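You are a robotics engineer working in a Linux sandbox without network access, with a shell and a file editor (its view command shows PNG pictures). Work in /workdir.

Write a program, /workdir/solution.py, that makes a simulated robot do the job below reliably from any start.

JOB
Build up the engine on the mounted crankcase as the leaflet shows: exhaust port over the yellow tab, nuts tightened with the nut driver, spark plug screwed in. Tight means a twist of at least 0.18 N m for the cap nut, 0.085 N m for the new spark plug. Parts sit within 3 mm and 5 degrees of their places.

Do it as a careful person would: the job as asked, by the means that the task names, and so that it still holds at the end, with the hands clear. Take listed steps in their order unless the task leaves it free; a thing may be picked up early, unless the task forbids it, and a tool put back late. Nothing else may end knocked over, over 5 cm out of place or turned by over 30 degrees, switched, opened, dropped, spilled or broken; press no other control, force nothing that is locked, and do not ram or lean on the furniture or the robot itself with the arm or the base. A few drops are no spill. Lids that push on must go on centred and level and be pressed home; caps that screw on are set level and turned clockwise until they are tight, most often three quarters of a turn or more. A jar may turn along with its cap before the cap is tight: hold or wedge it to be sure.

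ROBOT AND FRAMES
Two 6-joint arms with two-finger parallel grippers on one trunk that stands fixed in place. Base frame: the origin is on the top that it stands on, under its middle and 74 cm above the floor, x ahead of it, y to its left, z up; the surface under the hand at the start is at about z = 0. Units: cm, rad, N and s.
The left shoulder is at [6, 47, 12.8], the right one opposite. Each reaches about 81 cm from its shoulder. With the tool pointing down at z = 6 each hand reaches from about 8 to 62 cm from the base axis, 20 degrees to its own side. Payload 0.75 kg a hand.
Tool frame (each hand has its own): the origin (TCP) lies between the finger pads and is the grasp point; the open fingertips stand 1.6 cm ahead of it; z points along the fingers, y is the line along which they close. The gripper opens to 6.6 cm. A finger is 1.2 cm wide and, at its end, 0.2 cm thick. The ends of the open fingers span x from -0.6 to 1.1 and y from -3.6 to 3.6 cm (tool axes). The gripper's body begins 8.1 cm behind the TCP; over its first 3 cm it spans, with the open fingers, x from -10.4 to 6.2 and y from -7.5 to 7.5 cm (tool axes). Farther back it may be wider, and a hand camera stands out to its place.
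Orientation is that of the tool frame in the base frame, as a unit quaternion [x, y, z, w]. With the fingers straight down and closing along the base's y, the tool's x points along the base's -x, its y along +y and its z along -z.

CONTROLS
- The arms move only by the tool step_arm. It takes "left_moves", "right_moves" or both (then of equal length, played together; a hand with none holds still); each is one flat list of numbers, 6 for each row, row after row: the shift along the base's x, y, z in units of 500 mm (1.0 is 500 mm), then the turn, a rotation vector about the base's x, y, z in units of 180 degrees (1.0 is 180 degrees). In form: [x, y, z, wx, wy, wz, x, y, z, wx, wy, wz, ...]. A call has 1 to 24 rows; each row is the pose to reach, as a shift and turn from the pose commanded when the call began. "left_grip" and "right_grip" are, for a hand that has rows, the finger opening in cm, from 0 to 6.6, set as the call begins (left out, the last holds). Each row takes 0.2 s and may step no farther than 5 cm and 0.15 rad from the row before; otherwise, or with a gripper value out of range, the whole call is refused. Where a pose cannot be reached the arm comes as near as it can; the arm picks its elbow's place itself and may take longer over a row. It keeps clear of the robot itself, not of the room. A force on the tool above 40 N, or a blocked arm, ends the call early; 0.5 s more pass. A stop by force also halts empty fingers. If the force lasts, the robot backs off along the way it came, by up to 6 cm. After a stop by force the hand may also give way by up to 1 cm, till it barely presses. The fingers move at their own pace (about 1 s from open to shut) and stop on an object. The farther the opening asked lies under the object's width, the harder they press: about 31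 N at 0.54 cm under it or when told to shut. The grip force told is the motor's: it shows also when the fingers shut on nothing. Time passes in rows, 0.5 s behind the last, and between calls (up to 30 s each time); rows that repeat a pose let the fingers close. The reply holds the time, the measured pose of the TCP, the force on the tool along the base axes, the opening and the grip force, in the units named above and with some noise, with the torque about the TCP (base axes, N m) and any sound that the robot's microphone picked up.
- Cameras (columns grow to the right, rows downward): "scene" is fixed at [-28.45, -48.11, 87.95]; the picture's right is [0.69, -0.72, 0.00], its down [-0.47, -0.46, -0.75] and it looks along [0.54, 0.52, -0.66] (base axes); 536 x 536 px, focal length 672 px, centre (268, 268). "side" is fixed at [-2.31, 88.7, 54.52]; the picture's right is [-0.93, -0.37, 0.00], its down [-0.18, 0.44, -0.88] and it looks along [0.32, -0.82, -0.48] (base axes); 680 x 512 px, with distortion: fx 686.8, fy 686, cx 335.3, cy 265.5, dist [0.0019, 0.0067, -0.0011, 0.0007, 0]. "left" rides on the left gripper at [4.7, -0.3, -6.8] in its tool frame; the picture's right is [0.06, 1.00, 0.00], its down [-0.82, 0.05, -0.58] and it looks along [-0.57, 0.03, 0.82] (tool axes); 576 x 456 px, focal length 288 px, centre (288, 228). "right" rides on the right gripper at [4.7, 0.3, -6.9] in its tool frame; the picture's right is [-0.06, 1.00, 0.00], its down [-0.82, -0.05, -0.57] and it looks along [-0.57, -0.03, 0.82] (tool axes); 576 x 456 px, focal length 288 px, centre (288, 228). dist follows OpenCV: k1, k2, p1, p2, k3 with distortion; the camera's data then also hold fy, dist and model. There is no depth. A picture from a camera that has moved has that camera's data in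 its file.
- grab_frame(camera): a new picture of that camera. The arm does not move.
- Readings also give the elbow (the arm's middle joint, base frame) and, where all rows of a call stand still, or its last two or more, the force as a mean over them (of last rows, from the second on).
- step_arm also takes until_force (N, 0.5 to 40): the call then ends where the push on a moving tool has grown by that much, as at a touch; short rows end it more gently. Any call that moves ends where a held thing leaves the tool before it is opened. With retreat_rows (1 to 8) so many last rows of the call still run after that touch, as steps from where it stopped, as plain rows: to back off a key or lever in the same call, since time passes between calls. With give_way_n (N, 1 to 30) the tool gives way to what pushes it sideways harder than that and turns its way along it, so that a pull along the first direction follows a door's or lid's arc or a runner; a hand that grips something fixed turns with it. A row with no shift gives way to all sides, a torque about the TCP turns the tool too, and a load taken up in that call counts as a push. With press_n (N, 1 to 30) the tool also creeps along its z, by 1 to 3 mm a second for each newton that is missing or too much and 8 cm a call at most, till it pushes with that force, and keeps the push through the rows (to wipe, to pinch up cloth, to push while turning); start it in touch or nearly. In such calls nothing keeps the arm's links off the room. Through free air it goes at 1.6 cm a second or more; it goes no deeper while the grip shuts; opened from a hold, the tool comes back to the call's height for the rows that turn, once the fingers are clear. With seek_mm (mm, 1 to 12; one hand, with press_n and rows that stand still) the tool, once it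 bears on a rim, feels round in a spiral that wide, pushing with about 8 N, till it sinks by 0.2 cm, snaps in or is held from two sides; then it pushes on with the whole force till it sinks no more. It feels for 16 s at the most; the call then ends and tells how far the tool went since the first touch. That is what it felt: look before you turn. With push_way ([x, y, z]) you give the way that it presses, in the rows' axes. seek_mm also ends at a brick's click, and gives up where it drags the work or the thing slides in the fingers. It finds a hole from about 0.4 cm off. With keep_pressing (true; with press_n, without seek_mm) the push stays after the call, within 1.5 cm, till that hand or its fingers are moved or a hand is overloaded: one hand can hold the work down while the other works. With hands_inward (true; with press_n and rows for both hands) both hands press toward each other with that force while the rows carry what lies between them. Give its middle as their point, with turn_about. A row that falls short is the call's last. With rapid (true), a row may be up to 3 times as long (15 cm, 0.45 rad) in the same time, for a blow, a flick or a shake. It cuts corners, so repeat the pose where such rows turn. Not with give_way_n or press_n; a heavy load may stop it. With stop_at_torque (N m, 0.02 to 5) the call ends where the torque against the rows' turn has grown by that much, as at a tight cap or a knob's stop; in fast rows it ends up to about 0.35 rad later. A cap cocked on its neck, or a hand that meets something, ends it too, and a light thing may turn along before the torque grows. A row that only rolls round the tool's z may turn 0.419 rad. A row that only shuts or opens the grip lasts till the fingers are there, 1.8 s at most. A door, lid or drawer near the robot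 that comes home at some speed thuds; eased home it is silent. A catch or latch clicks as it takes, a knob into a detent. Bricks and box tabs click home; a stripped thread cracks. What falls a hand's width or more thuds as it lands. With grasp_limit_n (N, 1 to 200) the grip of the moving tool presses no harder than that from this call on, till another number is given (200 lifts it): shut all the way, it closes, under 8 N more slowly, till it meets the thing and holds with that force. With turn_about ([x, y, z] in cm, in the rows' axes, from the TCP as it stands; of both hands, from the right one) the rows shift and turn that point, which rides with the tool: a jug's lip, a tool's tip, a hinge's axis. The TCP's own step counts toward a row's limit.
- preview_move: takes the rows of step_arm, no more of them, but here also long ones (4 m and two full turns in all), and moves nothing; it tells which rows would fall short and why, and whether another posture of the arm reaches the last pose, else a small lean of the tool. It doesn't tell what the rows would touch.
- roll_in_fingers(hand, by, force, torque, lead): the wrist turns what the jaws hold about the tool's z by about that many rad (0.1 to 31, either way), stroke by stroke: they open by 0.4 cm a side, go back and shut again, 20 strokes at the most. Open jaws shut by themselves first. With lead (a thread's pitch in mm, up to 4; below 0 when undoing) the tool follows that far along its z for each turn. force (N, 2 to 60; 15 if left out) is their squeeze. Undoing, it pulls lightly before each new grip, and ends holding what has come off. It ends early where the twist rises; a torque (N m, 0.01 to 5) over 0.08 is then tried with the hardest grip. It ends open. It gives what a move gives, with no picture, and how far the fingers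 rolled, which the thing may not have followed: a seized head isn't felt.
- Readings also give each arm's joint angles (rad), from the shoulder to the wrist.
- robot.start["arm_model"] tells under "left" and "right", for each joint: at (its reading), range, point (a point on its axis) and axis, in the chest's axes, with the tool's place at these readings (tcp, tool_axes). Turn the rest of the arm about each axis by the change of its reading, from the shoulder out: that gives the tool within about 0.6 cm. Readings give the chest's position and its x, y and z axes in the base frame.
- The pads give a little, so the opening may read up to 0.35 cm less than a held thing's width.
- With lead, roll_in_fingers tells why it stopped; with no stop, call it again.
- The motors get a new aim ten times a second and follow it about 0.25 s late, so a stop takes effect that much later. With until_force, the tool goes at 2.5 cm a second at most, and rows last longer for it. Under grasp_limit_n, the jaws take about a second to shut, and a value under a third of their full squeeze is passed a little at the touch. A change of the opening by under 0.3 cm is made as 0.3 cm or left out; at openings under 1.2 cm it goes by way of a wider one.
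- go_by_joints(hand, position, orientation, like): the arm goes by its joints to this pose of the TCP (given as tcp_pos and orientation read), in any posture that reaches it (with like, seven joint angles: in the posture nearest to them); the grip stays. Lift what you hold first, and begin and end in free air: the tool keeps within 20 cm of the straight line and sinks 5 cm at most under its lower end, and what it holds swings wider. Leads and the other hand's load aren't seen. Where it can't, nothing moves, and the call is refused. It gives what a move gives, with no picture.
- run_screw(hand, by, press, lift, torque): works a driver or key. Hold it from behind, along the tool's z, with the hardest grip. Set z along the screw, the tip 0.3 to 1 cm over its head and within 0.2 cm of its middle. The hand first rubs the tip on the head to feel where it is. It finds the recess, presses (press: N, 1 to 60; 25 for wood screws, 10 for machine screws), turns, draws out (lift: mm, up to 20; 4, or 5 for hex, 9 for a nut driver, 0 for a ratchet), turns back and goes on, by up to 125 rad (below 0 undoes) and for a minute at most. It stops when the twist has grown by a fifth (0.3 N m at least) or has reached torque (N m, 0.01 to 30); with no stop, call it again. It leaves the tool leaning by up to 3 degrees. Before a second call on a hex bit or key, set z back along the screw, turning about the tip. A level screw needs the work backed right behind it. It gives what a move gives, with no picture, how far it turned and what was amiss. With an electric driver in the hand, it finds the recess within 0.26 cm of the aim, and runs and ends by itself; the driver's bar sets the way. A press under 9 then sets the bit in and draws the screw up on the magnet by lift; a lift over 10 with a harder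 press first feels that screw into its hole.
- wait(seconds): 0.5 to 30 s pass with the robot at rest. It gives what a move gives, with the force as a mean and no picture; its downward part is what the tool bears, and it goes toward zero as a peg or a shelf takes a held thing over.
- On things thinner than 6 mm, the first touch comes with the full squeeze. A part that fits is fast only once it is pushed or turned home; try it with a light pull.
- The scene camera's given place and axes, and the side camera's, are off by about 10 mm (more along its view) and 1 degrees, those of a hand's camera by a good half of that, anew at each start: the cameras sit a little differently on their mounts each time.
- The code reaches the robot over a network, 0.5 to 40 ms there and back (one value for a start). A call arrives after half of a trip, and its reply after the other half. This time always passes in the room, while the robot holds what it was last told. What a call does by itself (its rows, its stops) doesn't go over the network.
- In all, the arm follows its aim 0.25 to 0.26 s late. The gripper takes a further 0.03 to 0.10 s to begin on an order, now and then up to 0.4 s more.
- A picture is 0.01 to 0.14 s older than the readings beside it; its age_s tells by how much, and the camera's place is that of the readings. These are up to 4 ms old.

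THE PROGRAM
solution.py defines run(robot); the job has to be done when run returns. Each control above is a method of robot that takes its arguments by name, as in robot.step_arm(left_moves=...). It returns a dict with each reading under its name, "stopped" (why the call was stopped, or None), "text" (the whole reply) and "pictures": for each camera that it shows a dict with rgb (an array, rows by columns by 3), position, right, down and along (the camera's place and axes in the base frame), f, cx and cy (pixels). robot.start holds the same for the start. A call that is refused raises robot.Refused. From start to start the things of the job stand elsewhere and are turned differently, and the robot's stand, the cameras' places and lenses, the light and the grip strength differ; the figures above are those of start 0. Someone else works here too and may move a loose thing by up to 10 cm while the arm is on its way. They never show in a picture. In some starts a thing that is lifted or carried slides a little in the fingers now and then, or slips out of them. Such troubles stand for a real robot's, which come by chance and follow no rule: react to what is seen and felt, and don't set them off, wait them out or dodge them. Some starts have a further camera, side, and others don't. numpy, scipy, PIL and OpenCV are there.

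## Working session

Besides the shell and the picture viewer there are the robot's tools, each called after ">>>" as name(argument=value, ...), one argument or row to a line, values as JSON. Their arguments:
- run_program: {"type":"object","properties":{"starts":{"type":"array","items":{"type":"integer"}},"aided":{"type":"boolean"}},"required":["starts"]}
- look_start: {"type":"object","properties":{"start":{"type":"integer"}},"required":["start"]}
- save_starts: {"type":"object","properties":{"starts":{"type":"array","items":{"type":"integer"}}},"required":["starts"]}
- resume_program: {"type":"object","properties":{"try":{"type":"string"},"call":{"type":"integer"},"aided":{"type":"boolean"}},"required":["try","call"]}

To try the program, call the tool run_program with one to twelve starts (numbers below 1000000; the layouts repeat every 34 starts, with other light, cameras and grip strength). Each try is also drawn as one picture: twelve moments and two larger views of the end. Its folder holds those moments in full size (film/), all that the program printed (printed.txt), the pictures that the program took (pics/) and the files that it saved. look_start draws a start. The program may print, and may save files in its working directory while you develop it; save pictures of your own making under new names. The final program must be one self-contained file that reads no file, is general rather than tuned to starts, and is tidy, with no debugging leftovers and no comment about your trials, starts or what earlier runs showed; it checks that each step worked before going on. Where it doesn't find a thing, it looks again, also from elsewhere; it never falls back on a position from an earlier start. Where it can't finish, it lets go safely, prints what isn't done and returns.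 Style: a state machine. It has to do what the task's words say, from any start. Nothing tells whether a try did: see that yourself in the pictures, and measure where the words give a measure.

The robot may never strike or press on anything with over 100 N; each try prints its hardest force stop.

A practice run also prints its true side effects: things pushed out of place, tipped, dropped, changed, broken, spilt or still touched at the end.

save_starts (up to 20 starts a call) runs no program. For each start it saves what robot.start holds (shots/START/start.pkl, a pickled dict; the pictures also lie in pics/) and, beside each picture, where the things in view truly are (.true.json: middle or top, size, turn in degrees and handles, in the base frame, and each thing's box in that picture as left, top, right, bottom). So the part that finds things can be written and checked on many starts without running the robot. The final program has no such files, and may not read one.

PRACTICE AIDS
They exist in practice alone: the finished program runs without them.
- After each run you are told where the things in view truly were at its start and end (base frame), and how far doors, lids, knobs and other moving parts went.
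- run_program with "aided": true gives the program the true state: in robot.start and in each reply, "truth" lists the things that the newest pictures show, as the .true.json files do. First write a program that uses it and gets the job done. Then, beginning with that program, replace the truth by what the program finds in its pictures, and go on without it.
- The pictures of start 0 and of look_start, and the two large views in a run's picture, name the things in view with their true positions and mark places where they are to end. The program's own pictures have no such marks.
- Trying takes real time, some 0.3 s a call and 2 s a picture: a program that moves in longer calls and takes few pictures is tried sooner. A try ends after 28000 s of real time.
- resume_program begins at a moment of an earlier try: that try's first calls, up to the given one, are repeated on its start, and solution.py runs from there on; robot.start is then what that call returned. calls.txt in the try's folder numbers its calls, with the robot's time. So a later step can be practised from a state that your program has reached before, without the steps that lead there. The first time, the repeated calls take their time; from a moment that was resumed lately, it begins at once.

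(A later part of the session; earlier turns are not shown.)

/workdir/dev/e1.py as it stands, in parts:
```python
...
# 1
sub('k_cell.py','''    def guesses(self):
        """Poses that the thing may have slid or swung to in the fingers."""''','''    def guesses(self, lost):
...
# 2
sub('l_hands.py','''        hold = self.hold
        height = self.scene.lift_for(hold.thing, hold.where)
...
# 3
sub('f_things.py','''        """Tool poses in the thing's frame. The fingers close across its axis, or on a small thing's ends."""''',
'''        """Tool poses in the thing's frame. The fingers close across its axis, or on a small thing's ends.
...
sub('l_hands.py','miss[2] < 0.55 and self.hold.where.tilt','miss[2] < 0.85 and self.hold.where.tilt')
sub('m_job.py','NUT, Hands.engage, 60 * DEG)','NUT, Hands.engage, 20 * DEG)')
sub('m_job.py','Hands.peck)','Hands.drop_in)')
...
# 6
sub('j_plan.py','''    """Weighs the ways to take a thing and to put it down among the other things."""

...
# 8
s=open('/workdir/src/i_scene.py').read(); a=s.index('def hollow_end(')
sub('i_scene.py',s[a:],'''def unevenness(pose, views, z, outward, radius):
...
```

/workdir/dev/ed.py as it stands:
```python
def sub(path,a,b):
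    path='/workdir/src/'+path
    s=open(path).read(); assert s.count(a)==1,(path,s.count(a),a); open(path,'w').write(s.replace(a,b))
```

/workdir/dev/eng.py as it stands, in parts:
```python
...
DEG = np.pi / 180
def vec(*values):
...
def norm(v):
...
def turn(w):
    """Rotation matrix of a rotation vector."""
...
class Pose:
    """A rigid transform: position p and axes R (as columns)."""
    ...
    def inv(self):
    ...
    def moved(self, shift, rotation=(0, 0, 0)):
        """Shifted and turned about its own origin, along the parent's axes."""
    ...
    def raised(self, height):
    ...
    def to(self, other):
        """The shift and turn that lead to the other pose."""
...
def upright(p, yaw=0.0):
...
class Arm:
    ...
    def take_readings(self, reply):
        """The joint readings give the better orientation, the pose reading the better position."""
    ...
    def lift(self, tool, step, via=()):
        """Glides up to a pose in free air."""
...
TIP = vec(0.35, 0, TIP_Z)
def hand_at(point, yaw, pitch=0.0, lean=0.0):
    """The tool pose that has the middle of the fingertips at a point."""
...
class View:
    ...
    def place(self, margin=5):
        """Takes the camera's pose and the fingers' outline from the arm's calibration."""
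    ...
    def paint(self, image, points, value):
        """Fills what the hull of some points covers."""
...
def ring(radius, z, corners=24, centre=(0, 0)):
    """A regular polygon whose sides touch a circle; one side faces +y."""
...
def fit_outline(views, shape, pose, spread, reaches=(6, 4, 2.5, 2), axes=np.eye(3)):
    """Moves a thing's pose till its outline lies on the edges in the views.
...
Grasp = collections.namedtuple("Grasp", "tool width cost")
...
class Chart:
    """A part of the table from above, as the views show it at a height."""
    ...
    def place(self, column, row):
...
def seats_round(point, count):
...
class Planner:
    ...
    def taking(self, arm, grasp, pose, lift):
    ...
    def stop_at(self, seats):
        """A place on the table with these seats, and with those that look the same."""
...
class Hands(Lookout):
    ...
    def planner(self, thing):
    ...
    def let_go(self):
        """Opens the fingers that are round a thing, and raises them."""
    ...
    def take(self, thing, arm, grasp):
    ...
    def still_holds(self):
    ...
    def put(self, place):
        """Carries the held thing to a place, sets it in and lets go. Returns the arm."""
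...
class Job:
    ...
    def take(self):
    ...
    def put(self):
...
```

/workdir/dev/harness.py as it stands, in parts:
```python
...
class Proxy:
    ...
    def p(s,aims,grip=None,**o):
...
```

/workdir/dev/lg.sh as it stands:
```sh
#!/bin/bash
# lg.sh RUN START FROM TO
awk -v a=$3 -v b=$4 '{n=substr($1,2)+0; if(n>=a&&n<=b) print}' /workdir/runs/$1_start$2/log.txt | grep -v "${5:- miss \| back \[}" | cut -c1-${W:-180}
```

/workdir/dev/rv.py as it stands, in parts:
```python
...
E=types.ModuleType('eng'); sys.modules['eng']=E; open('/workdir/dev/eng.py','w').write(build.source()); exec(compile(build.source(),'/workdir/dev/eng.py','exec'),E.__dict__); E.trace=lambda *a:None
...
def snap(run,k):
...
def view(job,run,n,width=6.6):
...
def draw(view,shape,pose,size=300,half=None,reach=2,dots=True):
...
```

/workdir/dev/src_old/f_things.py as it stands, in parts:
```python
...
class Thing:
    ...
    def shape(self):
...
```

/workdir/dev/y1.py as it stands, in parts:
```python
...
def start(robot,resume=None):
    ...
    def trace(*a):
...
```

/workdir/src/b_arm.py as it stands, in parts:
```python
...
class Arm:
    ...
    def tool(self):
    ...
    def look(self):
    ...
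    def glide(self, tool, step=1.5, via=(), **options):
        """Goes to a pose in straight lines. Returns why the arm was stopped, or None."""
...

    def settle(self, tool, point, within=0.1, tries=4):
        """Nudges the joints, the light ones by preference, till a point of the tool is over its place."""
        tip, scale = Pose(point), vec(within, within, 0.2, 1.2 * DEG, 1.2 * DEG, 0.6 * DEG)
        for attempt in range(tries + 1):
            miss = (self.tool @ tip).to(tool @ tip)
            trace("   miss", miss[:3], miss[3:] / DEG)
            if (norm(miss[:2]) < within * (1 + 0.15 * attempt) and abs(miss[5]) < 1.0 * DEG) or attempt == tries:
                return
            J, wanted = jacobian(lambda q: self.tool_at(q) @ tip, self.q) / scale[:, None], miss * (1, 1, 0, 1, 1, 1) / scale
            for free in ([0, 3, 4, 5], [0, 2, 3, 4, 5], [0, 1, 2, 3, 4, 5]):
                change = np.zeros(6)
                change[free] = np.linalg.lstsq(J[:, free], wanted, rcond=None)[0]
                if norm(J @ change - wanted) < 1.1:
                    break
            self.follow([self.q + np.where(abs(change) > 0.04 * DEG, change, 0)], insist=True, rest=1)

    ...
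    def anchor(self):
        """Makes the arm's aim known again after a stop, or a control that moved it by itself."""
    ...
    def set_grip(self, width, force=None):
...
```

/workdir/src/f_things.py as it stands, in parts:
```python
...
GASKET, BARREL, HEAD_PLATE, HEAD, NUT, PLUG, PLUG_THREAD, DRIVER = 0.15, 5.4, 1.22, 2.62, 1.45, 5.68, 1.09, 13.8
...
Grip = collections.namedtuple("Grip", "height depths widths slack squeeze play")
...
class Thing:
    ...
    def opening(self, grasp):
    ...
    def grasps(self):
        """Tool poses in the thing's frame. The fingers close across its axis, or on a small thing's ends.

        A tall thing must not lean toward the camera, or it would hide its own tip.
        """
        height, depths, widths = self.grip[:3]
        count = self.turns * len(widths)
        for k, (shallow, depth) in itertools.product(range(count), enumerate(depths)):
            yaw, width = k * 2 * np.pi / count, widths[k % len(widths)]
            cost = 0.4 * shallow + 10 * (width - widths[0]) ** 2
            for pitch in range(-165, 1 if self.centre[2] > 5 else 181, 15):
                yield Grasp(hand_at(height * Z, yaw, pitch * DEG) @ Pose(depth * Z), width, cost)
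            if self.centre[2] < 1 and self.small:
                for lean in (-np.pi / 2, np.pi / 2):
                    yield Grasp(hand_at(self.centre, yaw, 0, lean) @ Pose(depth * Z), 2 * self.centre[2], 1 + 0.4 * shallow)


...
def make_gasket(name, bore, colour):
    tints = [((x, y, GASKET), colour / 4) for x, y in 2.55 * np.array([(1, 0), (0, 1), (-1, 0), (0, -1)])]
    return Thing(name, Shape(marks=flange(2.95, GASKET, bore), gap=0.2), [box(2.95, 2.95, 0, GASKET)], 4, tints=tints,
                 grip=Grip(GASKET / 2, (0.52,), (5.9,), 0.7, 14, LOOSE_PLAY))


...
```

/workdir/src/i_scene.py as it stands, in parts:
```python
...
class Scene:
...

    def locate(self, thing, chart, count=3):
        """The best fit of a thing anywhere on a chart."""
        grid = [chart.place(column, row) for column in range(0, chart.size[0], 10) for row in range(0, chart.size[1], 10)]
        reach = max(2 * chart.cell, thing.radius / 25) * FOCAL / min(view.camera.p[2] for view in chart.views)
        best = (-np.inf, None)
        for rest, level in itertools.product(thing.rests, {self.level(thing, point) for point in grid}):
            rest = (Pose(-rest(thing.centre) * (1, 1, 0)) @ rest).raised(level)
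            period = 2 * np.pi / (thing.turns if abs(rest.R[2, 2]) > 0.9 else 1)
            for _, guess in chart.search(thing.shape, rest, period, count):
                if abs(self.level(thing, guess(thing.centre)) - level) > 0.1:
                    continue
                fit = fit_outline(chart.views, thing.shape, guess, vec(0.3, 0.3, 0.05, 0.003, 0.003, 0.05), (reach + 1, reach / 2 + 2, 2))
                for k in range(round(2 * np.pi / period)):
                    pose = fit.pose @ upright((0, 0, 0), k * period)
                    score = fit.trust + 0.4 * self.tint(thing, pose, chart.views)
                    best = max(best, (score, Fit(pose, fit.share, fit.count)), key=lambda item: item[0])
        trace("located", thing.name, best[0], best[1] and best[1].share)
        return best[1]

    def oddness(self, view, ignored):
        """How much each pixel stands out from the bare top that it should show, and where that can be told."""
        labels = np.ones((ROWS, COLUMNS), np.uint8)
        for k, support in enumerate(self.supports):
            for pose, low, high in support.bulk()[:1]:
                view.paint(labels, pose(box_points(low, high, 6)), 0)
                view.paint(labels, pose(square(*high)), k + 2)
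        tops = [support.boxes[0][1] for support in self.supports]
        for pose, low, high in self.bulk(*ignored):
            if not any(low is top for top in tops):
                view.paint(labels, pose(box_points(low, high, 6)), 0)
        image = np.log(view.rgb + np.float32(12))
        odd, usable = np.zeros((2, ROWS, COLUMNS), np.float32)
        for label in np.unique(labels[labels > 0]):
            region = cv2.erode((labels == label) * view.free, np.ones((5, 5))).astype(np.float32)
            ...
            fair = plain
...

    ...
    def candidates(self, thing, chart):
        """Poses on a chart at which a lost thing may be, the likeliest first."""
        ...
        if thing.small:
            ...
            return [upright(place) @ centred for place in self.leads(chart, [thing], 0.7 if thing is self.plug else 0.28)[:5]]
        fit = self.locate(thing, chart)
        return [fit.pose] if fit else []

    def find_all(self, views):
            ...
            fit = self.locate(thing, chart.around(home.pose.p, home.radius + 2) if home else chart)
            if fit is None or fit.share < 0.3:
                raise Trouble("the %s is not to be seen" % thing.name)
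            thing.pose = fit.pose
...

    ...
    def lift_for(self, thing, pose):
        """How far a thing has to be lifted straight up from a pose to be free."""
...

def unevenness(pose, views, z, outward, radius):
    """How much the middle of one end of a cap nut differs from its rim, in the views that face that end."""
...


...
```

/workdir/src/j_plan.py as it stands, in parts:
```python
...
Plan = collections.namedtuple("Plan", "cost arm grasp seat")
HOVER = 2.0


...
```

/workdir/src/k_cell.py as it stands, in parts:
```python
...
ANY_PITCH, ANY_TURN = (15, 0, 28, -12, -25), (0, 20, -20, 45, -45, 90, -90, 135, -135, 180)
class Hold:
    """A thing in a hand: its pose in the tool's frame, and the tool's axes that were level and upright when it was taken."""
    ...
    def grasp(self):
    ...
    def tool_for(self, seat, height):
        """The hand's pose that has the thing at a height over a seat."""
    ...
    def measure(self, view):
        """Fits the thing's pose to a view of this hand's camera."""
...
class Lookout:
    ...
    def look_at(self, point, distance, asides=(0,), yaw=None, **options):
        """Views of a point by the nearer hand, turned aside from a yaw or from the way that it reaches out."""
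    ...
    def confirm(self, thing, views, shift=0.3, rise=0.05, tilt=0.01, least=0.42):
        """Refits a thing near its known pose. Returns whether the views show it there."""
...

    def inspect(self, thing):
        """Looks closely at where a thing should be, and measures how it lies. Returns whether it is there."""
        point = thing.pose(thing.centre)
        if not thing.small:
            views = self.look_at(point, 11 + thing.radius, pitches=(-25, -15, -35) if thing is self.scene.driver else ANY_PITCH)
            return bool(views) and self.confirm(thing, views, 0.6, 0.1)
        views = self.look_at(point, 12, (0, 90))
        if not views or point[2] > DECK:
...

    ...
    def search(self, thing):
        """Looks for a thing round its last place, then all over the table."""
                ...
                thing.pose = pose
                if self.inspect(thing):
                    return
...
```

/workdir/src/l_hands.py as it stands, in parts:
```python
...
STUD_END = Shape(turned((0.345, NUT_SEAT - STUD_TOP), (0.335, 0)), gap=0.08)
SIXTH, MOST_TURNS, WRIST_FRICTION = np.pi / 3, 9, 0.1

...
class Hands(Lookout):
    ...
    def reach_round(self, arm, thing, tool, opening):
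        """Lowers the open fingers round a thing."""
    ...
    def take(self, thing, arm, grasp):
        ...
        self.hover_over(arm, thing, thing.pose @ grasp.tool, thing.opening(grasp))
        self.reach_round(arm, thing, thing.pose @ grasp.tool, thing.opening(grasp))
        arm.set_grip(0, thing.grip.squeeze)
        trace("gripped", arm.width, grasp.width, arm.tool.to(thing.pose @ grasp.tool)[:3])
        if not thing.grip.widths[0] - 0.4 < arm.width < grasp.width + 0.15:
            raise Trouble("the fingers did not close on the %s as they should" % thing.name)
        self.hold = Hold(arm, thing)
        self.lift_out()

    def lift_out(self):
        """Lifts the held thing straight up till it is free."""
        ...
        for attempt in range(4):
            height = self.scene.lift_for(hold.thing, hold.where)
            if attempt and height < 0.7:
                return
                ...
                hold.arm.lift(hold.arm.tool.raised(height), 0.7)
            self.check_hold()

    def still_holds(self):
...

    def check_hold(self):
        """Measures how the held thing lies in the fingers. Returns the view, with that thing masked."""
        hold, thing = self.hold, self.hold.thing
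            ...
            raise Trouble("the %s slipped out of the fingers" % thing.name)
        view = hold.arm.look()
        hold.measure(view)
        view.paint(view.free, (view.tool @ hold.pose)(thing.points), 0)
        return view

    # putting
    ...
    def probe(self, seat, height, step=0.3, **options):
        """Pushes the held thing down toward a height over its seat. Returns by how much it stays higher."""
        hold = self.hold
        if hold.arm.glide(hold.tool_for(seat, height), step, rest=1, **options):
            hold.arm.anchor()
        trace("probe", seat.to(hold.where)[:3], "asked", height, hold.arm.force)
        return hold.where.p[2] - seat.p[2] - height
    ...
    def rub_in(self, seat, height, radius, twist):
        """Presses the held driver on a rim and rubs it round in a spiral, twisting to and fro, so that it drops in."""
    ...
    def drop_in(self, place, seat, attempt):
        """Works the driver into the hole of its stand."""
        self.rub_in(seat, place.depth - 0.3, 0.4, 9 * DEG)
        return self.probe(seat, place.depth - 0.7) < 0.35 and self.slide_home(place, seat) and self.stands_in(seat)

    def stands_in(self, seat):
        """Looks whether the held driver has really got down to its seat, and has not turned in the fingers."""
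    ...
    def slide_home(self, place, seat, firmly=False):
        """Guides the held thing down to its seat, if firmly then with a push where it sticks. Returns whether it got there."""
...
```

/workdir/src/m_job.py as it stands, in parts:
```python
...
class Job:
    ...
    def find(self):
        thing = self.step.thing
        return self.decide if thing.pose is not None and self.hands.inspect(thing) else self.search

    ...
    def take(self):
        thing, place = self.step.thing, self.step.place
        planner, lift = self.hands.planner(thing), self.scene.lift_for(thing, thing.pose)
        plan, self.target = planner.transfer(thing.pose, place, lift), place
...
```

View /workdir/view/a.png

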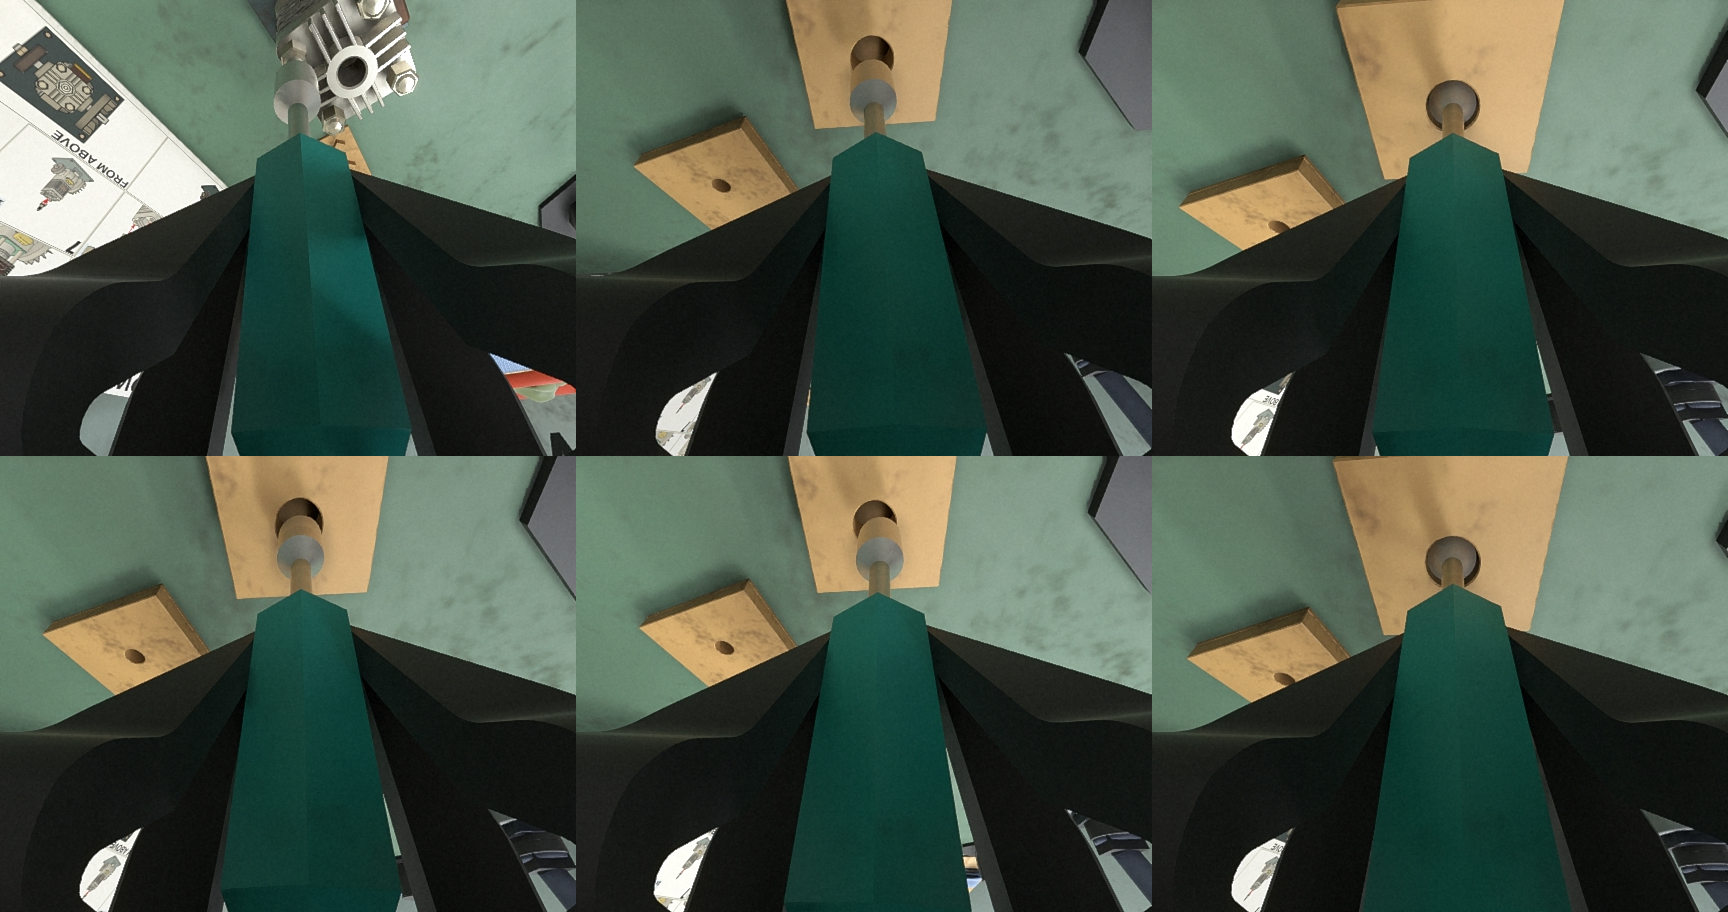

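```bash
cd /workdir/dev; cat > e2.py <<'EOF'
from ed import sub
# hidden socket
sub('l_hands.py','''    def check_hold(self):
        """Measures how the held thing lies in the fingers. Returns the view, with that thing masked."""''','''    def check_hold(self, hidden=None):
        """Measures how the held thing lies in the fingers, leaving out hidden points. Returns the view, with that thing masked."""''')
sub('l_hands.py','''        view = hold.arm.look()
        hold.measure(view)
''','''        view = hold.arm.look()
        if hidden is not None:
            view.paint(view.free, hidden, 0)
        hold.measure(view)
''')
sub('l_hands.py','''        return self.probe(seat, place.depth - 0.7) < 0.35 and self.slide_home(place, seat) and self.stands_in(seat)
''','''        hole = seat(np.r_[ring(1.2, -0.2), ring(1.2, place.depth)])
        return self.probe(seat, place.depth - 0.7) < 0.35 and self.slide_home(place, seat) and self.stands_in(seat, hole)
''')
sub('l_hands.py','self.rub_in(seat, place.depth - 0.3, 0.4, 9 * DEG)','self.rub_in(seat, place.depth - 0.2, 0.4, 9 * DEG)')
sub('l_hands.py','def stands_in(self, seat):','def stands_in(self, seat, hidden=None):')
sub('l_hands.py','''        self.check_hold()
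        miss = seat.to''','''        self.check_hold(hidden)
        miss = seat.to''')
# shallow grasps
sub('f_things.py','''        for k, (shallow, depth) in itertools.product(range(count), enumerate(depths)):
            yaw, width = k * 2 * np.pi / count, widths[k % len(widths)]
            cost = 0.4 * shallow + 10 * (width - widths[0]) ** 2
''','''        for k, depth in itertools.product(range(count), depths):
            yaw, width, shallow = k * 2 * np.pi / count, widths[k % len(widths)], 2.7 * (depths[0] - depth)
            cost = shallow + 10 * (width - widths[0]) ** 2
''')
sub('f_things.py','2 * self.centre[2], 1 + 0.4 * shallow)','2 * self.centre[2], 1 + shallow)')
sub('f_things.py','Grip(GASKET / 2, (0.52,),','Grip(GASKET / 2, (0.52, 0.25, 0.03, -0.1),')
sub('l_hands.py','''        self.reach_round(arm, thing, thing.pose @ grasp.tool, thing.opening(grasp))
        arm.set_grip(0, thing.grip.squeeze)
        trace("gripped", arm.width, grasp.width, arm.tool.to(thing.pose @ grasp.tool)[:3])
''','''        tool = thing.pose @ grasp.tool
        self.reach_round(arm, thing, tool, thing.opening(grasp))
        if thing in self.scene.gaskets and grasp.tool(TIP)[2] > -0.3:
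            arm.feel_down(tool.raised(-TOUCH))
        arm.set_grip(0, thing.grip.squeeze)
        trace("gripped", arm.width, grasp.width, arm.tool.to(tool)[:3], arm.force)
''')
sub('l_hands.py','SIXTH, MOST_TURNS, WRIST_FRICTION = np.pi / 3, 9, 0.1','SIXTH, MOST_TURNS, WRIST_FRICTION, TOUCH = np.pi / 3, 9, 0.1, 0.25')
sub('b_arm.py','''    def settle(self''','''    def feel_down(self, tool, step=0.3, **options):
        """Glides toward a pose that may lie beyond a touch."""
        if self.glide(tool, step, rest=1, **options):
            self.anchor()

    def settle(self''')
sub('l_hands.py','''        if hold.arm.glide(hold.tool_for(seat, height), step, rest=1, **options):
            hold.arm.anchor()
''','''        hold.arm.feel_down(hold.tool_for(seat, height), step, **options)
''')
sub('l_hands.py','''        self.hold = Hold(arm, thing)
        self.lift_out()

    def lift_out(self):''','''        self.hold = Hold(arm, thing)
        self.lift_out(LEAST_LIFT)

    def lift_out(self, least=0.0):''')
sub('l_hands.py','''            height = self.scene.lift_for(hold.thing, hold.where)
            if attempt and''','''            height = max(self.scene.lift_for(hold.thing, hold.where), 0 if attempt else least)
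            if attempt and''')
sub('j_plan.py','HOVER = 2.0\n','HOVER, LEAST_LIFT = 2.0, 1.0\n')
sub('m_job.py','self.scene.lift_for(thing, thing.pose)','max(self.scene.lift_for(thing, thing.pose), LEAST_LIFT)')
# leaning things
sub('k_cell.py','''    def inspect(self, thing):
        """Looks closely at where a thing should be, and measures how it lies. Returns whether it is there."""
        point = thing.pose(thing.centre)
        if not thing.small:
            views = self.look_at(point, 11 + thing.radius, pitches=(-25, -15, -35) if thing is self.scene.driver else ANY_PITCH)
            return bool(views) and self.confirm(thing, views, 0.6, 0.1)
''','''    def inspect(self, thing, disturbed):
        """Looks closely at where a thing should be, and measures how it lies. Returns whether it is there."""
        point = thing.pose(thing.centre)
        if not thing.small:
            views = self.look_at(point, 11 + thing.radius, (0, 90) if disturbed else (0,),
                                 pitches=(-25, -15, -35) if thing is self.scene.driver else ANY_PITCH)
            if views and disturbed:
                thing.pose = leaning(thing, views)
            return bool(views) and self.confirm(thing, views, 0.6, 0.1)
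''')
sub('k_cell.py','if self.inspect(thing):','if self.inspect(thing, disturbed=True):')
sub('m_job.py','self.hands.inspect(thing) else','self.hands.inspect(thing, self.failures > 0) else')
sub('i_scene.py','''def unevenness(''','''def leaning(thing, views):
    """A thing's pose, raised and tilted if the views fit that clearly better: it may have come to rest on something."""
    reaches, middle = (14, 10, 7, 4, 2.5, 2), Pose(thing.pose(thing.shape.samples[:, 0].mean(0)))
    leans = [0 * X] + [size * DEG * turn(k * 2 * np.pi / count * Z) @ X for size, count in ((5, 6), (11, 8)) for k in range(count)]
    level = fit_outline(views, thing.shape, thing.pose, vec(0.6, 0.6, 0.1, 0.01, 0.01, 0.1), reaches)
    free = max((fit_outline(views, thing.shape, middle.moved(0 * X, lean) @ middle.inv() @ thing.pose, vec(1, 1, 1, 0.2, 0.2, 0.2), reaches)
                for lean in leans), key=lambda fit: fit.merit)
    trace("leaning", level.share, free.share, free.merit / (level.merit + 1), free.pose(thing.centre), free.pose.tilt / DEG)
    return free.pose if free.share > 0.42 and free.merit > 1.15 * level.merit else thing.pose


def unevenness(''')
sub('i_scene.py','''    def locate(self, thing, chart, count=3):
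        """The best fit of a thing anywhere on a chart."""''','''    def locate(self, thing, chart, count=3, heights=(0,)):
        """The best fit of a thing anywhere on a chart, at some heights over the top that it would lie on."""''')
sub('i_scene.py','''        for rest, level in itertools.product(thing.rests, {self.level(thing, point) for point in grid}):
            rest = (Pose(-rest(thing.centre) * (1, 1, 0)) @ rest).raised(level)
''','''        for rest, level, height in itertools.product(thing.rests, {self.level(thing, point) for point in grid}, heights):
            rest = (Pose(-rest(thing.centre) * (1, 1, 0)) @ rest).raised(level + height)
''')
sub('i_scene.py','''        fit = self.locate(thing, chart)
        return [fit.pose] if fit else []''','''        fit = self.locate(thing, chart, heights=(0,) if thing is self.driver else (0, -0.8, 0.9, 1.8, 2.7, 4, 5.4))
        return [fit.pose] if fit else []''')
sub('i_scene.py','''            if fit is None or fit.share < 0.3:
''','''            if fit is None or fit.share < (0.15 if thing is self.driver else 0.3):
''')
EOF
python3 e2.py; python3 ../build.py; cat > x3.py <<'EOF'
from rv import *
E.trace=print
run='020_start29'; job=snap(run,8); sc=job.scene; d=sc.driver; print(d.pose(d.centre))
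t=time.time(); V=[view(job,run,352)]; p=leaning(d,V); print(time.time()-t,p(d.centre),p.R[:,2],p.yaw/DEG, 'stand',sc.stand.pose.p, p.p)
ims=[draw(V[0],d.shape,p,450)]
run='020_start24'; job=snap(run,2); sc=job.scene; g=sc.gaskets[1]; V=[view(job,run,n) for n in(161,163,166)]
t=time.time(); c=sc.candidates(g,Chart(V,vec(28,3),vec(58,33),.12)); g.pose=c[0]; print(time.time()-t,g.pose.p)
V=[view(job,run,n) for n in(168,163)]; p=leaning(g,V); print(p.p,p.R[:,2])
ims+=[draw(v,g.shape,p,450) for v in V]
run='020_start19'; job=snap(run,12); sc=job.scene; H=job.hands
cv2.imwrite('/workdir/view/a.png',np.hstack(ims))
EOF
python3 x3.py
```

```text
[ 23.88 -45.83   8.51]
leaning 0.33348315954208374 0.8008068799972534 5.563024453631888 [ 23.2  -45.25   8.6 ] 8.2163364171469
0.33553552627563477 [ 23.2  -45.25   8.6 ] [ 0.11 -0.09  0.99] 12.673838121569892 stand [ 22.6 -44.7   0. ] [ 22.47 -44.59   1.78]
located gasket rest 0.9144126463396621 0.7213947176933289
located head gasket 1.3515061284235876 0.9928160905838013
1.3489444255828857 [44.63 22.1   0.67]
leaning 0.9633620977401733 1.0 1.0750125757552143 [44.65 22.15  0.41] 5.573027971752133
[44.63 22.1   0.67] [0. 0. 1.]
```

View /workdir/view/a.png

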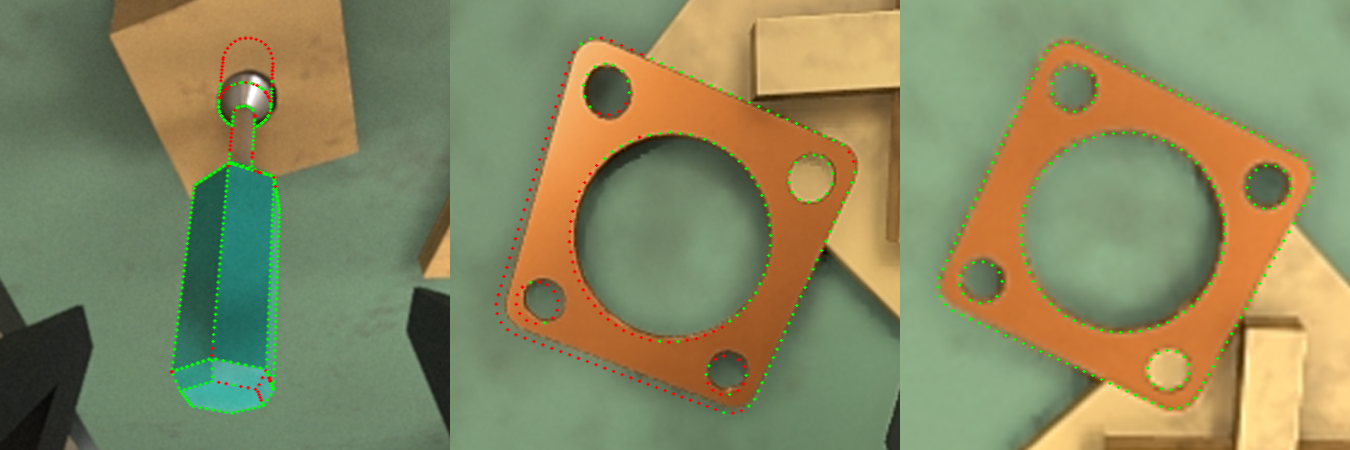

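```bash
cd /workdir/dev; cat > e3.py <<'EOF'
from ed import sub
s=open('/workdir/src/i_scene.py').read(); a=s.index('def leaning('); b=s.index('def unevenness(')
sub('i_scene.py',s[a:b],'')
sub('i_scene.py','''    def oddness(self''','''    def leaning(self, thing, views):
        """The pose of a thing that may have come to rest on something, higher than thought and aslant."""
        middle = Pose(thing.pose(thing.shape.samples[:, 0].mean(0)))
        leans = [0 * X] + [size * DEG * turn(k * 2 * np.pi / count * Z) @ X for size, count in ((5, 6), (11, 8)) for k in range(count)]
        fit = max((fit_outline(views, thing.shape, middle.moved(0 * X, lean) @ middle.inv() @ thing.pose, vec(1, 1, 1, 0.2, 0.2, 0.2),
                               (14, 10, 7, 4, 2.5, 2)) for lean in leans), key=lambda fit: fit.merit)
        flat = upright(np.r_[fit.pose.p[:2], self.level(thing, fit.pose.p)], fit.pose.yaw)
        trace("leaning", fit.share, fit.pose(thing.centre), fit.pose.tilt / DEG)
        if fit.share < 0.42:
            return thing.pose
        return flat if fit.pose.tilt < 2.5 * DEG and norm(fit.pose.p - flat.p) < 0.3 else fit.pose

    def oddness(self''')
sub('k_cell.py','thing.pose = leaning(thing, views)','thing.pose = self.scene.leaning(thing, views)')
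EOF
python3 e3.py; python3 ../build.py; cat > y4.py <<'EOF'
"""experiment: a gasket off the bare table"""
from y1 import *
def run(robot):
    E,job,rob,state=start(robot,'/workdir/runs/020_start24/snap_2.pkl'); rob.n=157; H=job.hands; sc=job.scene; g=sc.gaskets[1]; H.tried=[]
    for a in H.arms: a.take_readings(robot.start); a.anchor()
    g.pose=E.upright(E.vec(43.2,18.1,0))
    try:
        H.search(g); job.take(); 
        for touch,squeeze,pitch,depth in((.25,14,0,.03),(.1,14,0,.03),(.25,14,15,-.1),(.45,14,0,.03),(.25,25,0,.03),(.25,14,-15,-.1),(0,14,0,.03)):
            if H.still_holds():
                spot=E.vec(30,20,0); P=H.planner(g); place=P.stop_at(E.seats_round(spot,8)); H.put(place)
            elif H.around: H.let_go()
            if not H.inspect(g,True): H.search(g)
            E.TOUCH=touch; g.grip=g.grip._replace(squeeze=squeeze); arm=H.arms[0]; P=H.planner(g)
            G=[E.Grasp(E.hand_at(.075*E.Z,k*np.pi/2,pitch*E.DEG)@E.Pose(depth*E.Z),5.9,0) for k in range(4)]
            gr=min(G,key=lambda x:P.taking(arm,x,g.pose,2)); rob.trace('XTRY',touch,squeeze,pitch,P.taking(arm,gr,g.pose,2))
            try:
                H.take(g,arm,gr); arm.lift(arm.tool.raised(4),2); H.check_hold(); rob.trace('XOK')
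            except E.Trouble as t:
                rob.trace('XFAIL',t); arm.anchor(); H.hold=None
    except Exception: rob.trace(traceback.format_exc())
EOF
cd ..; printf 'import sys; sys.path[:0]=["/workdir/dev"]\nfrom y4 import run\n' > solution.py; sed -n 150,160p runs/020_start24/calls.txt | cut -c1-150
```

```text
150 266.2 s step_arm
151 267.3 s step_arm
152 267.3 s grab_frame
153 269.9 s step_arm
154 272.0 s step_arm
155 272.7 s go_by_joints
156 273.4 s go_by_joints
157 275.8 s step_arm
158 279.0 s step_arm
159 279.0 s grab_frame
160 280.8 s step_arm
```

>>> resume_program(
  try="020_start24",
  call=157,
  aided=true,
)

```text
start 24: the program ran to its end; ended at 536 s after 191 calls; force stops 0; side effects: none; picture: runs/021_start24/film.png
truly, at the start (base frame, cm): green base gasket middle [41.3, 37.1, 1.6], turned -71.0 degrees; finned cylinder barrel middle [43.3, 13.8, 2.7], turned 128.0 degrees; copper head gasket middle [44.3, 28.0, 1.6], turned -71.0 degrees; cylinder head middle [8.7, 25.8, 1.3], turned 59.0 degrees; cap nut middle [31.3, -35.0, 0.7], turned 1.0 degrees; cap nut middle [41.8, -1.0, 0.7], turned -165.0 degrees; cap nut middle [38.1, -13.8, 0.7], turned -179.0 degrees; cap nut middle [23.4, -17.0, 0.7], turned 8.0 degrees; new spark plug middle [42.0, -8.4, 1.0], turned 69.0 degrees; peg board middle [36.0, -25.0, 1.0], turned -90.0 degrees; gasket rest middle [42.8, 32.5, 0.8], turned -71.0 degrees; teal nut driver middle [37.3, -42.7, 8.5], turned -117.0 degrees; engine leaflet middle [65.9, -2.5, 13.3], turned -88.0 degrees
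truly, at the end (base frame, cm): green base gasket middle [32.1, 2.1, 9.9], turned 0.0 degrees; finned cylinder barrel middle [31.5, 2.0, 12.7], turned -90.0 degrees; copper head gasket middle [30.1, 20.1, 0.1], turned -90.0 degrees; cylinder head middle [8.7, 25.8, 1.3], turned 59.0 degrees; cap nut middle [31.3, -35.0, 0.7], turned 1.0 degrees; cap nut middle [41.8, -1.0, 0.7], turned -165.0 degrees; cap nut middle [38.1, -13.8, 0.7], turned -179.0 degrees; cap nut middle [23.4, -17.0, 0.7], turned 8.0 degrees; new spark plug middle [42.0, -8.4, 1.0], turned 69.0 degrees; gasket rest middle [42.7, 32.6, 0.8], turned -72.0 degrees; teal nut driver middle [37.3, -42.7, 8.5], turned -117.0 degrees; nut driver stand middle [37.3, -42.7, 2.0], turned -117.0 degrees; peg board middle [36.0, -25.0, 1.0], turned -90.0 degrees; engine leaflet middle [65.9, -2.5, 13.3], turned -88.0 degrees
```

```bash
cd /workdir; W=200 dev/lg.sh 021 24 0 1000 ' miss \|anchor\|look$' | head -150
```

```text
[161 281s]    truth [44.9, 22.1, 0.5] [0.0, 0.9] yaw -51.0 tilt 6 mine [43.2  18.1   0.07]
[163 285s]    truth [44.9, 22.1, 0.5] [0.0, 0.9] yaw -51.0 tilt 6 mine [43.2  18.1   0.07]
[166 292s]    truth [44.9, 22.1, 0.5] [0.0, 0.9] yaw -51.0 tilt 6 mine [43.2  18.1   0.07]
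[166 292s] located gasket rest 0.94 0.745
[166 292s] located head gasket 1.331 0.972
[168 297s]    truth [44.9, 22.1, 0.5] [0.0, 0.9] yaw -51.0 tilt 6 mine [44.63 22.12  0.76]
[170 301s]    truth [44.9, 22.1, 0.5] [0.0, 0.9] yaw -51.0 tilt 6 mine [44.63 22.12  0.76]
[170 301s] leaning 0.987 [44.7  22.15  0.41] 5.979
[170 301s] confirm head gasket 0.987 458.0 tint 1.0 [-0. -0. -0.] [ 0.03  0.01 -0.  ]
[170 301s] plan left 1.908 5.9 1.674 tilts 6.013 0.269 True
[172 306s]    truth [44.9, 22.1, 0.5] [0.0, 0.9] yaw -51.0 tilt 6 mine [44.7  22.15  0.41]
[172 306s] confirm head gasket 0.996 230.959 tint 1.0 [-0.02  0.02  0.01] [-0.36 -0.38 -0.01]
[178 313s] gripped 5.83 5.9 [0.04 0.01 0.24] [ 0.1 -0.4  7.2]
[180 314s]    truth [44.7, 22.1, 2.3] [1.8, 2.8] yaw -51.0 tilt 6 mine [44.54 22.2   2.25]
[180 314s] in hand [-0.02  0.   -0.01] [-0.13  0.08 -0.06] 0.965 202.651 5.83
[180 314s] carry 1.213
[183 318s]    truth [30.2, 19.9, 2.2] [2.1, 2.3] yaw -91.0 tilt 0 mine [30.07 19.88  2.13]
[183 318s] in hand [ 0.02  0.   -0.02] [ 0.1 -0.1  0. ] 0.981 206.0 5.83
[187 321s] probe [-0.04  0.05  0.09] asked 0.086 [-1.2  1.3  8.2]
[187 321s] released [-0.04  0.05  0.09]
[193 329s]    truth [30.1, 20.1, 0.1] [0.0, 0.2] yaw -91.0 tilt 0 mine [30.   20.    0.07]
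[195 333s]    truth [30.1, 20.1, 0.1] [0.0, 0.2] yaw -91.0 tilt 0 mine [30.   20.    0.07]
[195 333s] leaning 0.974 [29.95 20.02 -0.  ] 2.721
[195 333s] confirm head gasket 0.974 452.0 tint 1.0 [-0.  0.  0.] [-0.01 -0.03  0.01]
[195 333s] XTRY 0.25 14 0 31.409
[197 336s]    truth [30.1, 20.1, 0.1] [0.0, 0.2] yaw -91.0 tilt 0 mine [29.95 20.02 -0.  ]
[197 336s] confirm head gasket 0.996 231.0 tint 1.0 [0.01 0.01 0.02] [-1.27  1.42  0.02]
[201 341s] gripped 5.83 5.9 [ 0.03  0.06 -0.01] [-1.3 -0.7 13.1]
[203 342s]    truth [30.1, 20.0, 2.1] [2.0, 2.2] yaw -91.0 tilt 0 mine [29.86 19.99  2.09]
[203 342s] in hand [-0.01  0.   -0.05] [0.39 0.4  0.08] 0.995 209.0 5.83
[205 343s]    truth [29.9, 20.2, 6.1] [6.0, 6.2] yaw -91.0 tilt 0 mine [29.69 20.16  6.04]
[205 343s] in hand [-0.   -0.    0.02] [-0.   -0.01 -0.02] 0.929 195.0 5.83
[205 343s] XOK
[205 343s] carry 0.918
[207 345s]    truth [30.1, 20.1, 2.1] [2.0, 2.2] yaw -90.0 tilt 0 mine [29.91 20.07  2.09]
[207 345s] in hand [ 0.    0.   -0.02] [ 0.06 -0.01  0.02] 0.995 209.0 5.83
[210 348s] probe [-0.04  0.04  0.07] asked 0 [ 1.7 -0.8  4.2]
[210 348s] released [-0.04  0.04  0.07]
[214 353s]    truth [30.1, 20.1, 0.1] [0.0, 0.2] yaw -90.0 tilt 0 mine [30.   20.    0.07]
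[216 357s]    truth [30.1, 20.1, 0.1] [0.0, 0.2] yaw -90.0 tilt 0 mine [30.   20.    0.07]
[216 357s] leaning 0.974 [29.97 20.05 -0.01] 2.718
[216 357s] confirm head gasket 0.974 452.0 tint 1.0 [-0. -0. -0.] [ 0.01 -0.01  0.  ]
[216 357s] XTRY 0.1 14 0 31.392
[220 366s]    truth [30.1, 20.1, 0.1] [0.0, 0.2] yaw -90.0 tilt 0 mine [29.97 20.05 -0.01]
[220 366s] confirm head gasket 0.931 216.0 tint 1.0 [0.   0.04 0.03] [-0.92  2.51  0.04]
[224 371s] gripped 5.83 5.9 [-0.03  0.17 -0.02] [-1.2  1.  10. ]
[226 372s]    truth [30.1, 19.9, 2.0] [2.0, 2.1] yaw -90.0 tilt 0 mine [29.91 19.91  1.98]
[226 372s] in hand [ 0.    0.01 -0.03] [ 0.01 -0.36  0.47] 0.981 206.0 5.83
[228 373s]    truth [30.1, 19.9, 5.9] [5.8, 6.0] yaw -90.0 tilt 0 mine [29.89 19.89  5.9 ]
[228 373s] in hand [ 0.01 -0.01  0.  ] [-0.11 -0.23 -0.24] 0.99 208.0 5.83
[228 373s] XOK
[228 373s] carry 0.979
[230 374s]    truth [30.2, 20.1, 2.0] [1.8, 2.1] yaw -90.0 tilt 1 mine [30.1  20.04  1.91]
[230 374s] in hand [-0.01  0.   -0.  ] [0.03 0.35 0.23] 0.976 205.0 5.83
[233 377s] probe [ 0.03  0.03 -0.03] asked 0 [ 2.  -1.9 10.9]
[233 377s] released [ 0.03  0.03 -0.03]
[238 386s]    truth [30.2, 20.1, 0.1] [0.0, 0.2] yaw -90.0 tilt 0 mine [30.   20.    0.07]
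[240 390s]    truth [30.2, 20.1, 0.1] [0.0, 0.2] yaw -90.0 tilt 0 mine [30.   20.    0.07]
[240 390s] leaning 0.981 [30.01 20.02 -0.  ] 2.683
[240 390s] confirm head gasket 0.981 455.0 tint 1.0 [ 0.  0. -0.] [-0.03 -0.01 -0.01]
[240 390s] XTRY 0.25 14 15 31.588
[242 393s]    truth [30.2, 20.1, 0.1] [0.0, 0.2] yaw -90.0 tilt 0 mine [30.01 20.02 -0.  ]
[242 393s] confirm head gasket 0.961 223.0 tint 1.0 [0.01 0.04 0.04] [-1.01  0.85 -0.53]
[247 402s] gripped 0.8 5.9 [-0.23  0.24 -0.03] [-1.5  1.5 10. ]
[247 402s] XFAIL the fingers did not close on the head gasket as they should
[254 412s]    truth [32.9, 19.9, 0.1] [0.0, 0.2] yaw -90.0 tilt 0 mine [30.02 20.06  0.04]
[256 416s]    truth [32.9, 19.9, 0.1] [0.0, 0.2] yaw -90.0 tilt 0 mine [30.02 20.06  0.04]
[256 416s] leaning 0.159 [30.61 19.92  0.  ] 2.904
[256 416s] confirm head gasket 0.163 75.428 tint 0.196 [ 0.75 -0.16 -0.01] [ 0.01  0.01 -0.27]
[258 420s]    truth [32.9, 19.9, 0.1] [0.0, 0.2] yaw -90.0 tilt 0 mine [30.02 20.06  0.04]
[260 424s]    truth [32.9, 19.9, 0.1] [0.0, 0.2] yaw -90.0 tilt 0 mine [30.02 20.06  0.04]
[263 431s]    truth [32.9, 19.9, 0.1] [0.0, 0.2] yaw -90.0 tilt 0 mine [30.02 20.06  0.04]
[263 431s] located gasket rest 1.226 0.999
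[263 431s] located head gasket 1.359 1.0
[266 437s]    truth [32.9, 19.9, 0.1] [0.0, 0.2] yaw -90.0 tilt 0 mine [32.74 19.9   0.04]
[268 441s]    truth [32.9, 19.9, 0.1] [0.0, 0.2] yaw -90.0 tilt 0 mine [32.74 19.9   0.04]
[268 441s] leaning 0.955 [32.72 19.89  0.01] 3.747
[268 441s] confirm head gasket 0.948 440.0 tint 1.0 [-0.  0.  0.] [ 0.02 -0.06  0.  ]
[268 441s] XTRY 0.45 14 0 31.184
[270 444s]    truth [32.9, 19.9, 0.1] [0.0, 0.2] yaw -90.0 tilt 0 mine [32.72 19.89  0.01]
[270 444s] confirm head gasket 0.987 229.0 tint 1.0 [0.01 0.02 0.01] [-0.12  2.87 -0.03]
[274 450s] gripped 5.83 5.9 [-0.04 -0.03 -0.02] [-1.3  1.7 18.6]
[276 451s]    truth [32.8, 19.9, 2.2] [2.1, 2.3] yaw -90.0 tilt 0 mine [32.58 19.91  2.08]
[276 451s] in hand [-0.04 -0.   -0.05] [0.27 0.37 0.01] 0.981 205.0 5.83
[278 452s]    truth [32.7, 19.9, 6.0] [5.9, 6.2] yaw -91.0 tilt 1 mine [32.45 19.88  6.02]
[278 452s] in hand [-0.    0.    0.01] [ 0.15  0.04 -0.03] 0.894 186.785 5.83
[278 452s] XOK
[278 452s] carry 0.975
[280 454s]    truth [30.2, 20.1, 2.1] [2.0, 2.2] yaw -90.0 tilt 0 mine [29.94 20.07  2.08]
[280 454s] in hand [-0.   -0.   -0.01] [-0.09 -0.05  0.04] 0.986 206.0 5.83
[284 458s] probe [ 0.02  0.   -0.03] asked 0 [-2.5  0.3  9.1]
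[284 458s] released [ 0.02  0.   -0.03]
[288 463s]    truth [30.2, 20.0, 0.1] [0.0, 0.2] yaw -90.0 tilt 0 mine [30.   20.    0.07]
[290 466s]    truth [30.2, 20.0, 0.1] [0.0, 0.2] yaw -90.0 tilt 0 mine [30.   20.    0.07]
[290 466s] leaning 0.976 [30.05 20.   -0.01] 2.841
[290 466s] confirm head gasket 0.974 452.0 tint 1.0 [-0.  0. -0.] [ 0.   -0.04 -0.  ]
[290 466s] XTRY 0.25 25 0 32.886
[292 469s]    truth [30.2, 20.0, 0.1] [0.0, 0.2] yaw -90.0 tilt 0 mine [30.05 20.   -0.01]
[292 469s] confirm head gasket 0.991 230.0 tint 1.0 [-0.01  0.01  0.05] [-0.88  1.67  0.07]
[296 474s] gripped 5.8 5.9 [-0.05  0.25  0.01] [ 0.7 -0.5 13.3]
[298 475s]    truth [30.2, 19.7, 2.2] [2.1, 2.2] yaw -90.0 tilt 0 mine [29.95 19.7   2.14]
[298 475s] in hand [-0.06 -0.   -0.01] [ 0.4   0.38 -0.09] 0.995 208.0 5.8
[300 476s]    truth [30.1, 19.7, 6.1] [6.1, 6.2] yaw -90.0 tilt 0 mine [29.91 19.7   6.11]
[300 476s] in hand [-0.   -0.    0.02] [ 0.04 -0.02 -0.01] 0.9 188.0 5.8
[300 476s] XOK
[300 476s] carry 0.918
[302 478s]    truth [30.3, 20.0, 2.1] [2.0, 2.2] yaw -91.0 tilt 1 mine [30.12 19.97  2.1 ]
[302 478s] in hand [ 0.    0.   -0.02] [ 0.03 -0.01  0.04] 0.995 208.0 5.8
[305 480s] probe [0.02 0.02 0.04] asked 0 [ 2.  -1.3  4.2]
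[305 480s] released [0.02 0.02 0.04]
[309 485s]    truth [30.2, 20.1, 0.1] [0.0, 0.2] yaw -90.0 tilt 0 mine [30.   20.    0.07]
[311 489s]    truth [30.2, 20.1, 0.1] [0.0, 0.2] yaw -90.0 tilt 0 mine [30.   20.    0.07]
[311 489s] leaning 0.976 [30.02 20.02  0.  ] 2.645
[311 489s] confirm head gasket 0.976 453.0 tint 1.0 [ 0. -0. -0.] [ 0.02 -0.01 -0.01]
[311 489s] XTRY 0.25 14 -15 31.512
[315 496s]    truth [30.2, 20.1, 0.1] [0.0, 0.2] yaw -90.0 tilt 0 mine [30.02 20.02  0.  ]
[315 496s] confirm head gasket 0.991 230.0 tint 1.0 [0.02 0.02 0.02] [-1.55  1.81  0.16]
[319 501s] gripped 5.83 5.9 [ 0.07  0.05 -0.02] [-2.8  2.4 12.2]
[321 502s]    truth [30.2, 20.0, 2.1] [2.0, 2.2] yaw -89.0 tilt 0 mine [29.98 19.97  2.09]
[321 502s] in hand [-0.05  0.   -0.01] [ 0.08 -0.46 -1.02] 0.99 208.0 5.83
[323 503s]    truth [30.2, 19.9, 6.1] [6.0, 6.2] yaw -89.0 tilt 0 mine [30.01 19.83  6.07]
[323 503s] in hand [-0.   -0.01  0.  ] [-0.27 -0.15 -0.07] 0.971 204.0 5.83
[323 503s] XOK
[323 503s] carry 1.046
[325 505s]    truth [30.2, 20.1, 2.1] [2.0, 2.2] yaw -91.0 tilt 1 mine [30.01 20.04  2.09]
[325 505s] in hand [0.   0.01 0.  ] [0.26 0.18 0.04] 0.986 207.0 5.82
[328 508s] probe [ 0.03  0.06 -0.03] asked 0 [ 1.6 -1.   6.8]
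[328 508s] released [ 0.03  0.06 -0.03]
[333 515s]    truth [30.2, 20.1, 0.1] [0.0, 0.2] yaw -90.0 tilt 0 mine [30.   20.    0.07]
[335 518s]    truth [30.2, 20.1, 0.1] [0.0, 0.2] yaw -90.0 tilt 0 mine [30.   20.    0.07]
[335 518s] leaning 0.97 [29.99 20.05  0.01] 2.578
[335 518s] confirm head gasket 0.97 450.0 tint 1.0 [-0. -0.  0.] [0.08 0.   0.01]
[335 518s] XTRY 0 14 0 32.852
[339 527s]    truth [30.2, 20.1, 0.1] [0.0, 0.2] yaw -90.0 tilt 0 mine [29.99 20.05  0.01]
[339 527s] confirm head gasket 0.935 217.0 tint 1.0 [0.   0.02 0.  ] [-0.99  2.13 -0.  ]
[344 533s] gripped 5.83 5.9 [-0.03  0.03 -0.03] [-0.9  1.4  5.6]
[346 534s]    truth [30.1, 20.1, 0.1] [0.0, 0.2] yaw -90.0 tilt 0 mine [29.91 20.    2.06]
[346 534s] in hand [-0.43  0.   -0.2 ] [ 5.48 54.96 -5.3 ] 0.412 71.218 5.83
[347 536s]   > step_arm {} | stopped in row 1 (left hand): the held thing left the tool; the commanded pose is now the measured one | stopped in row 1 (left hand): the held thing left the tool; the co
[347 536s] XFAIL the left hand was stopped on its way up
```

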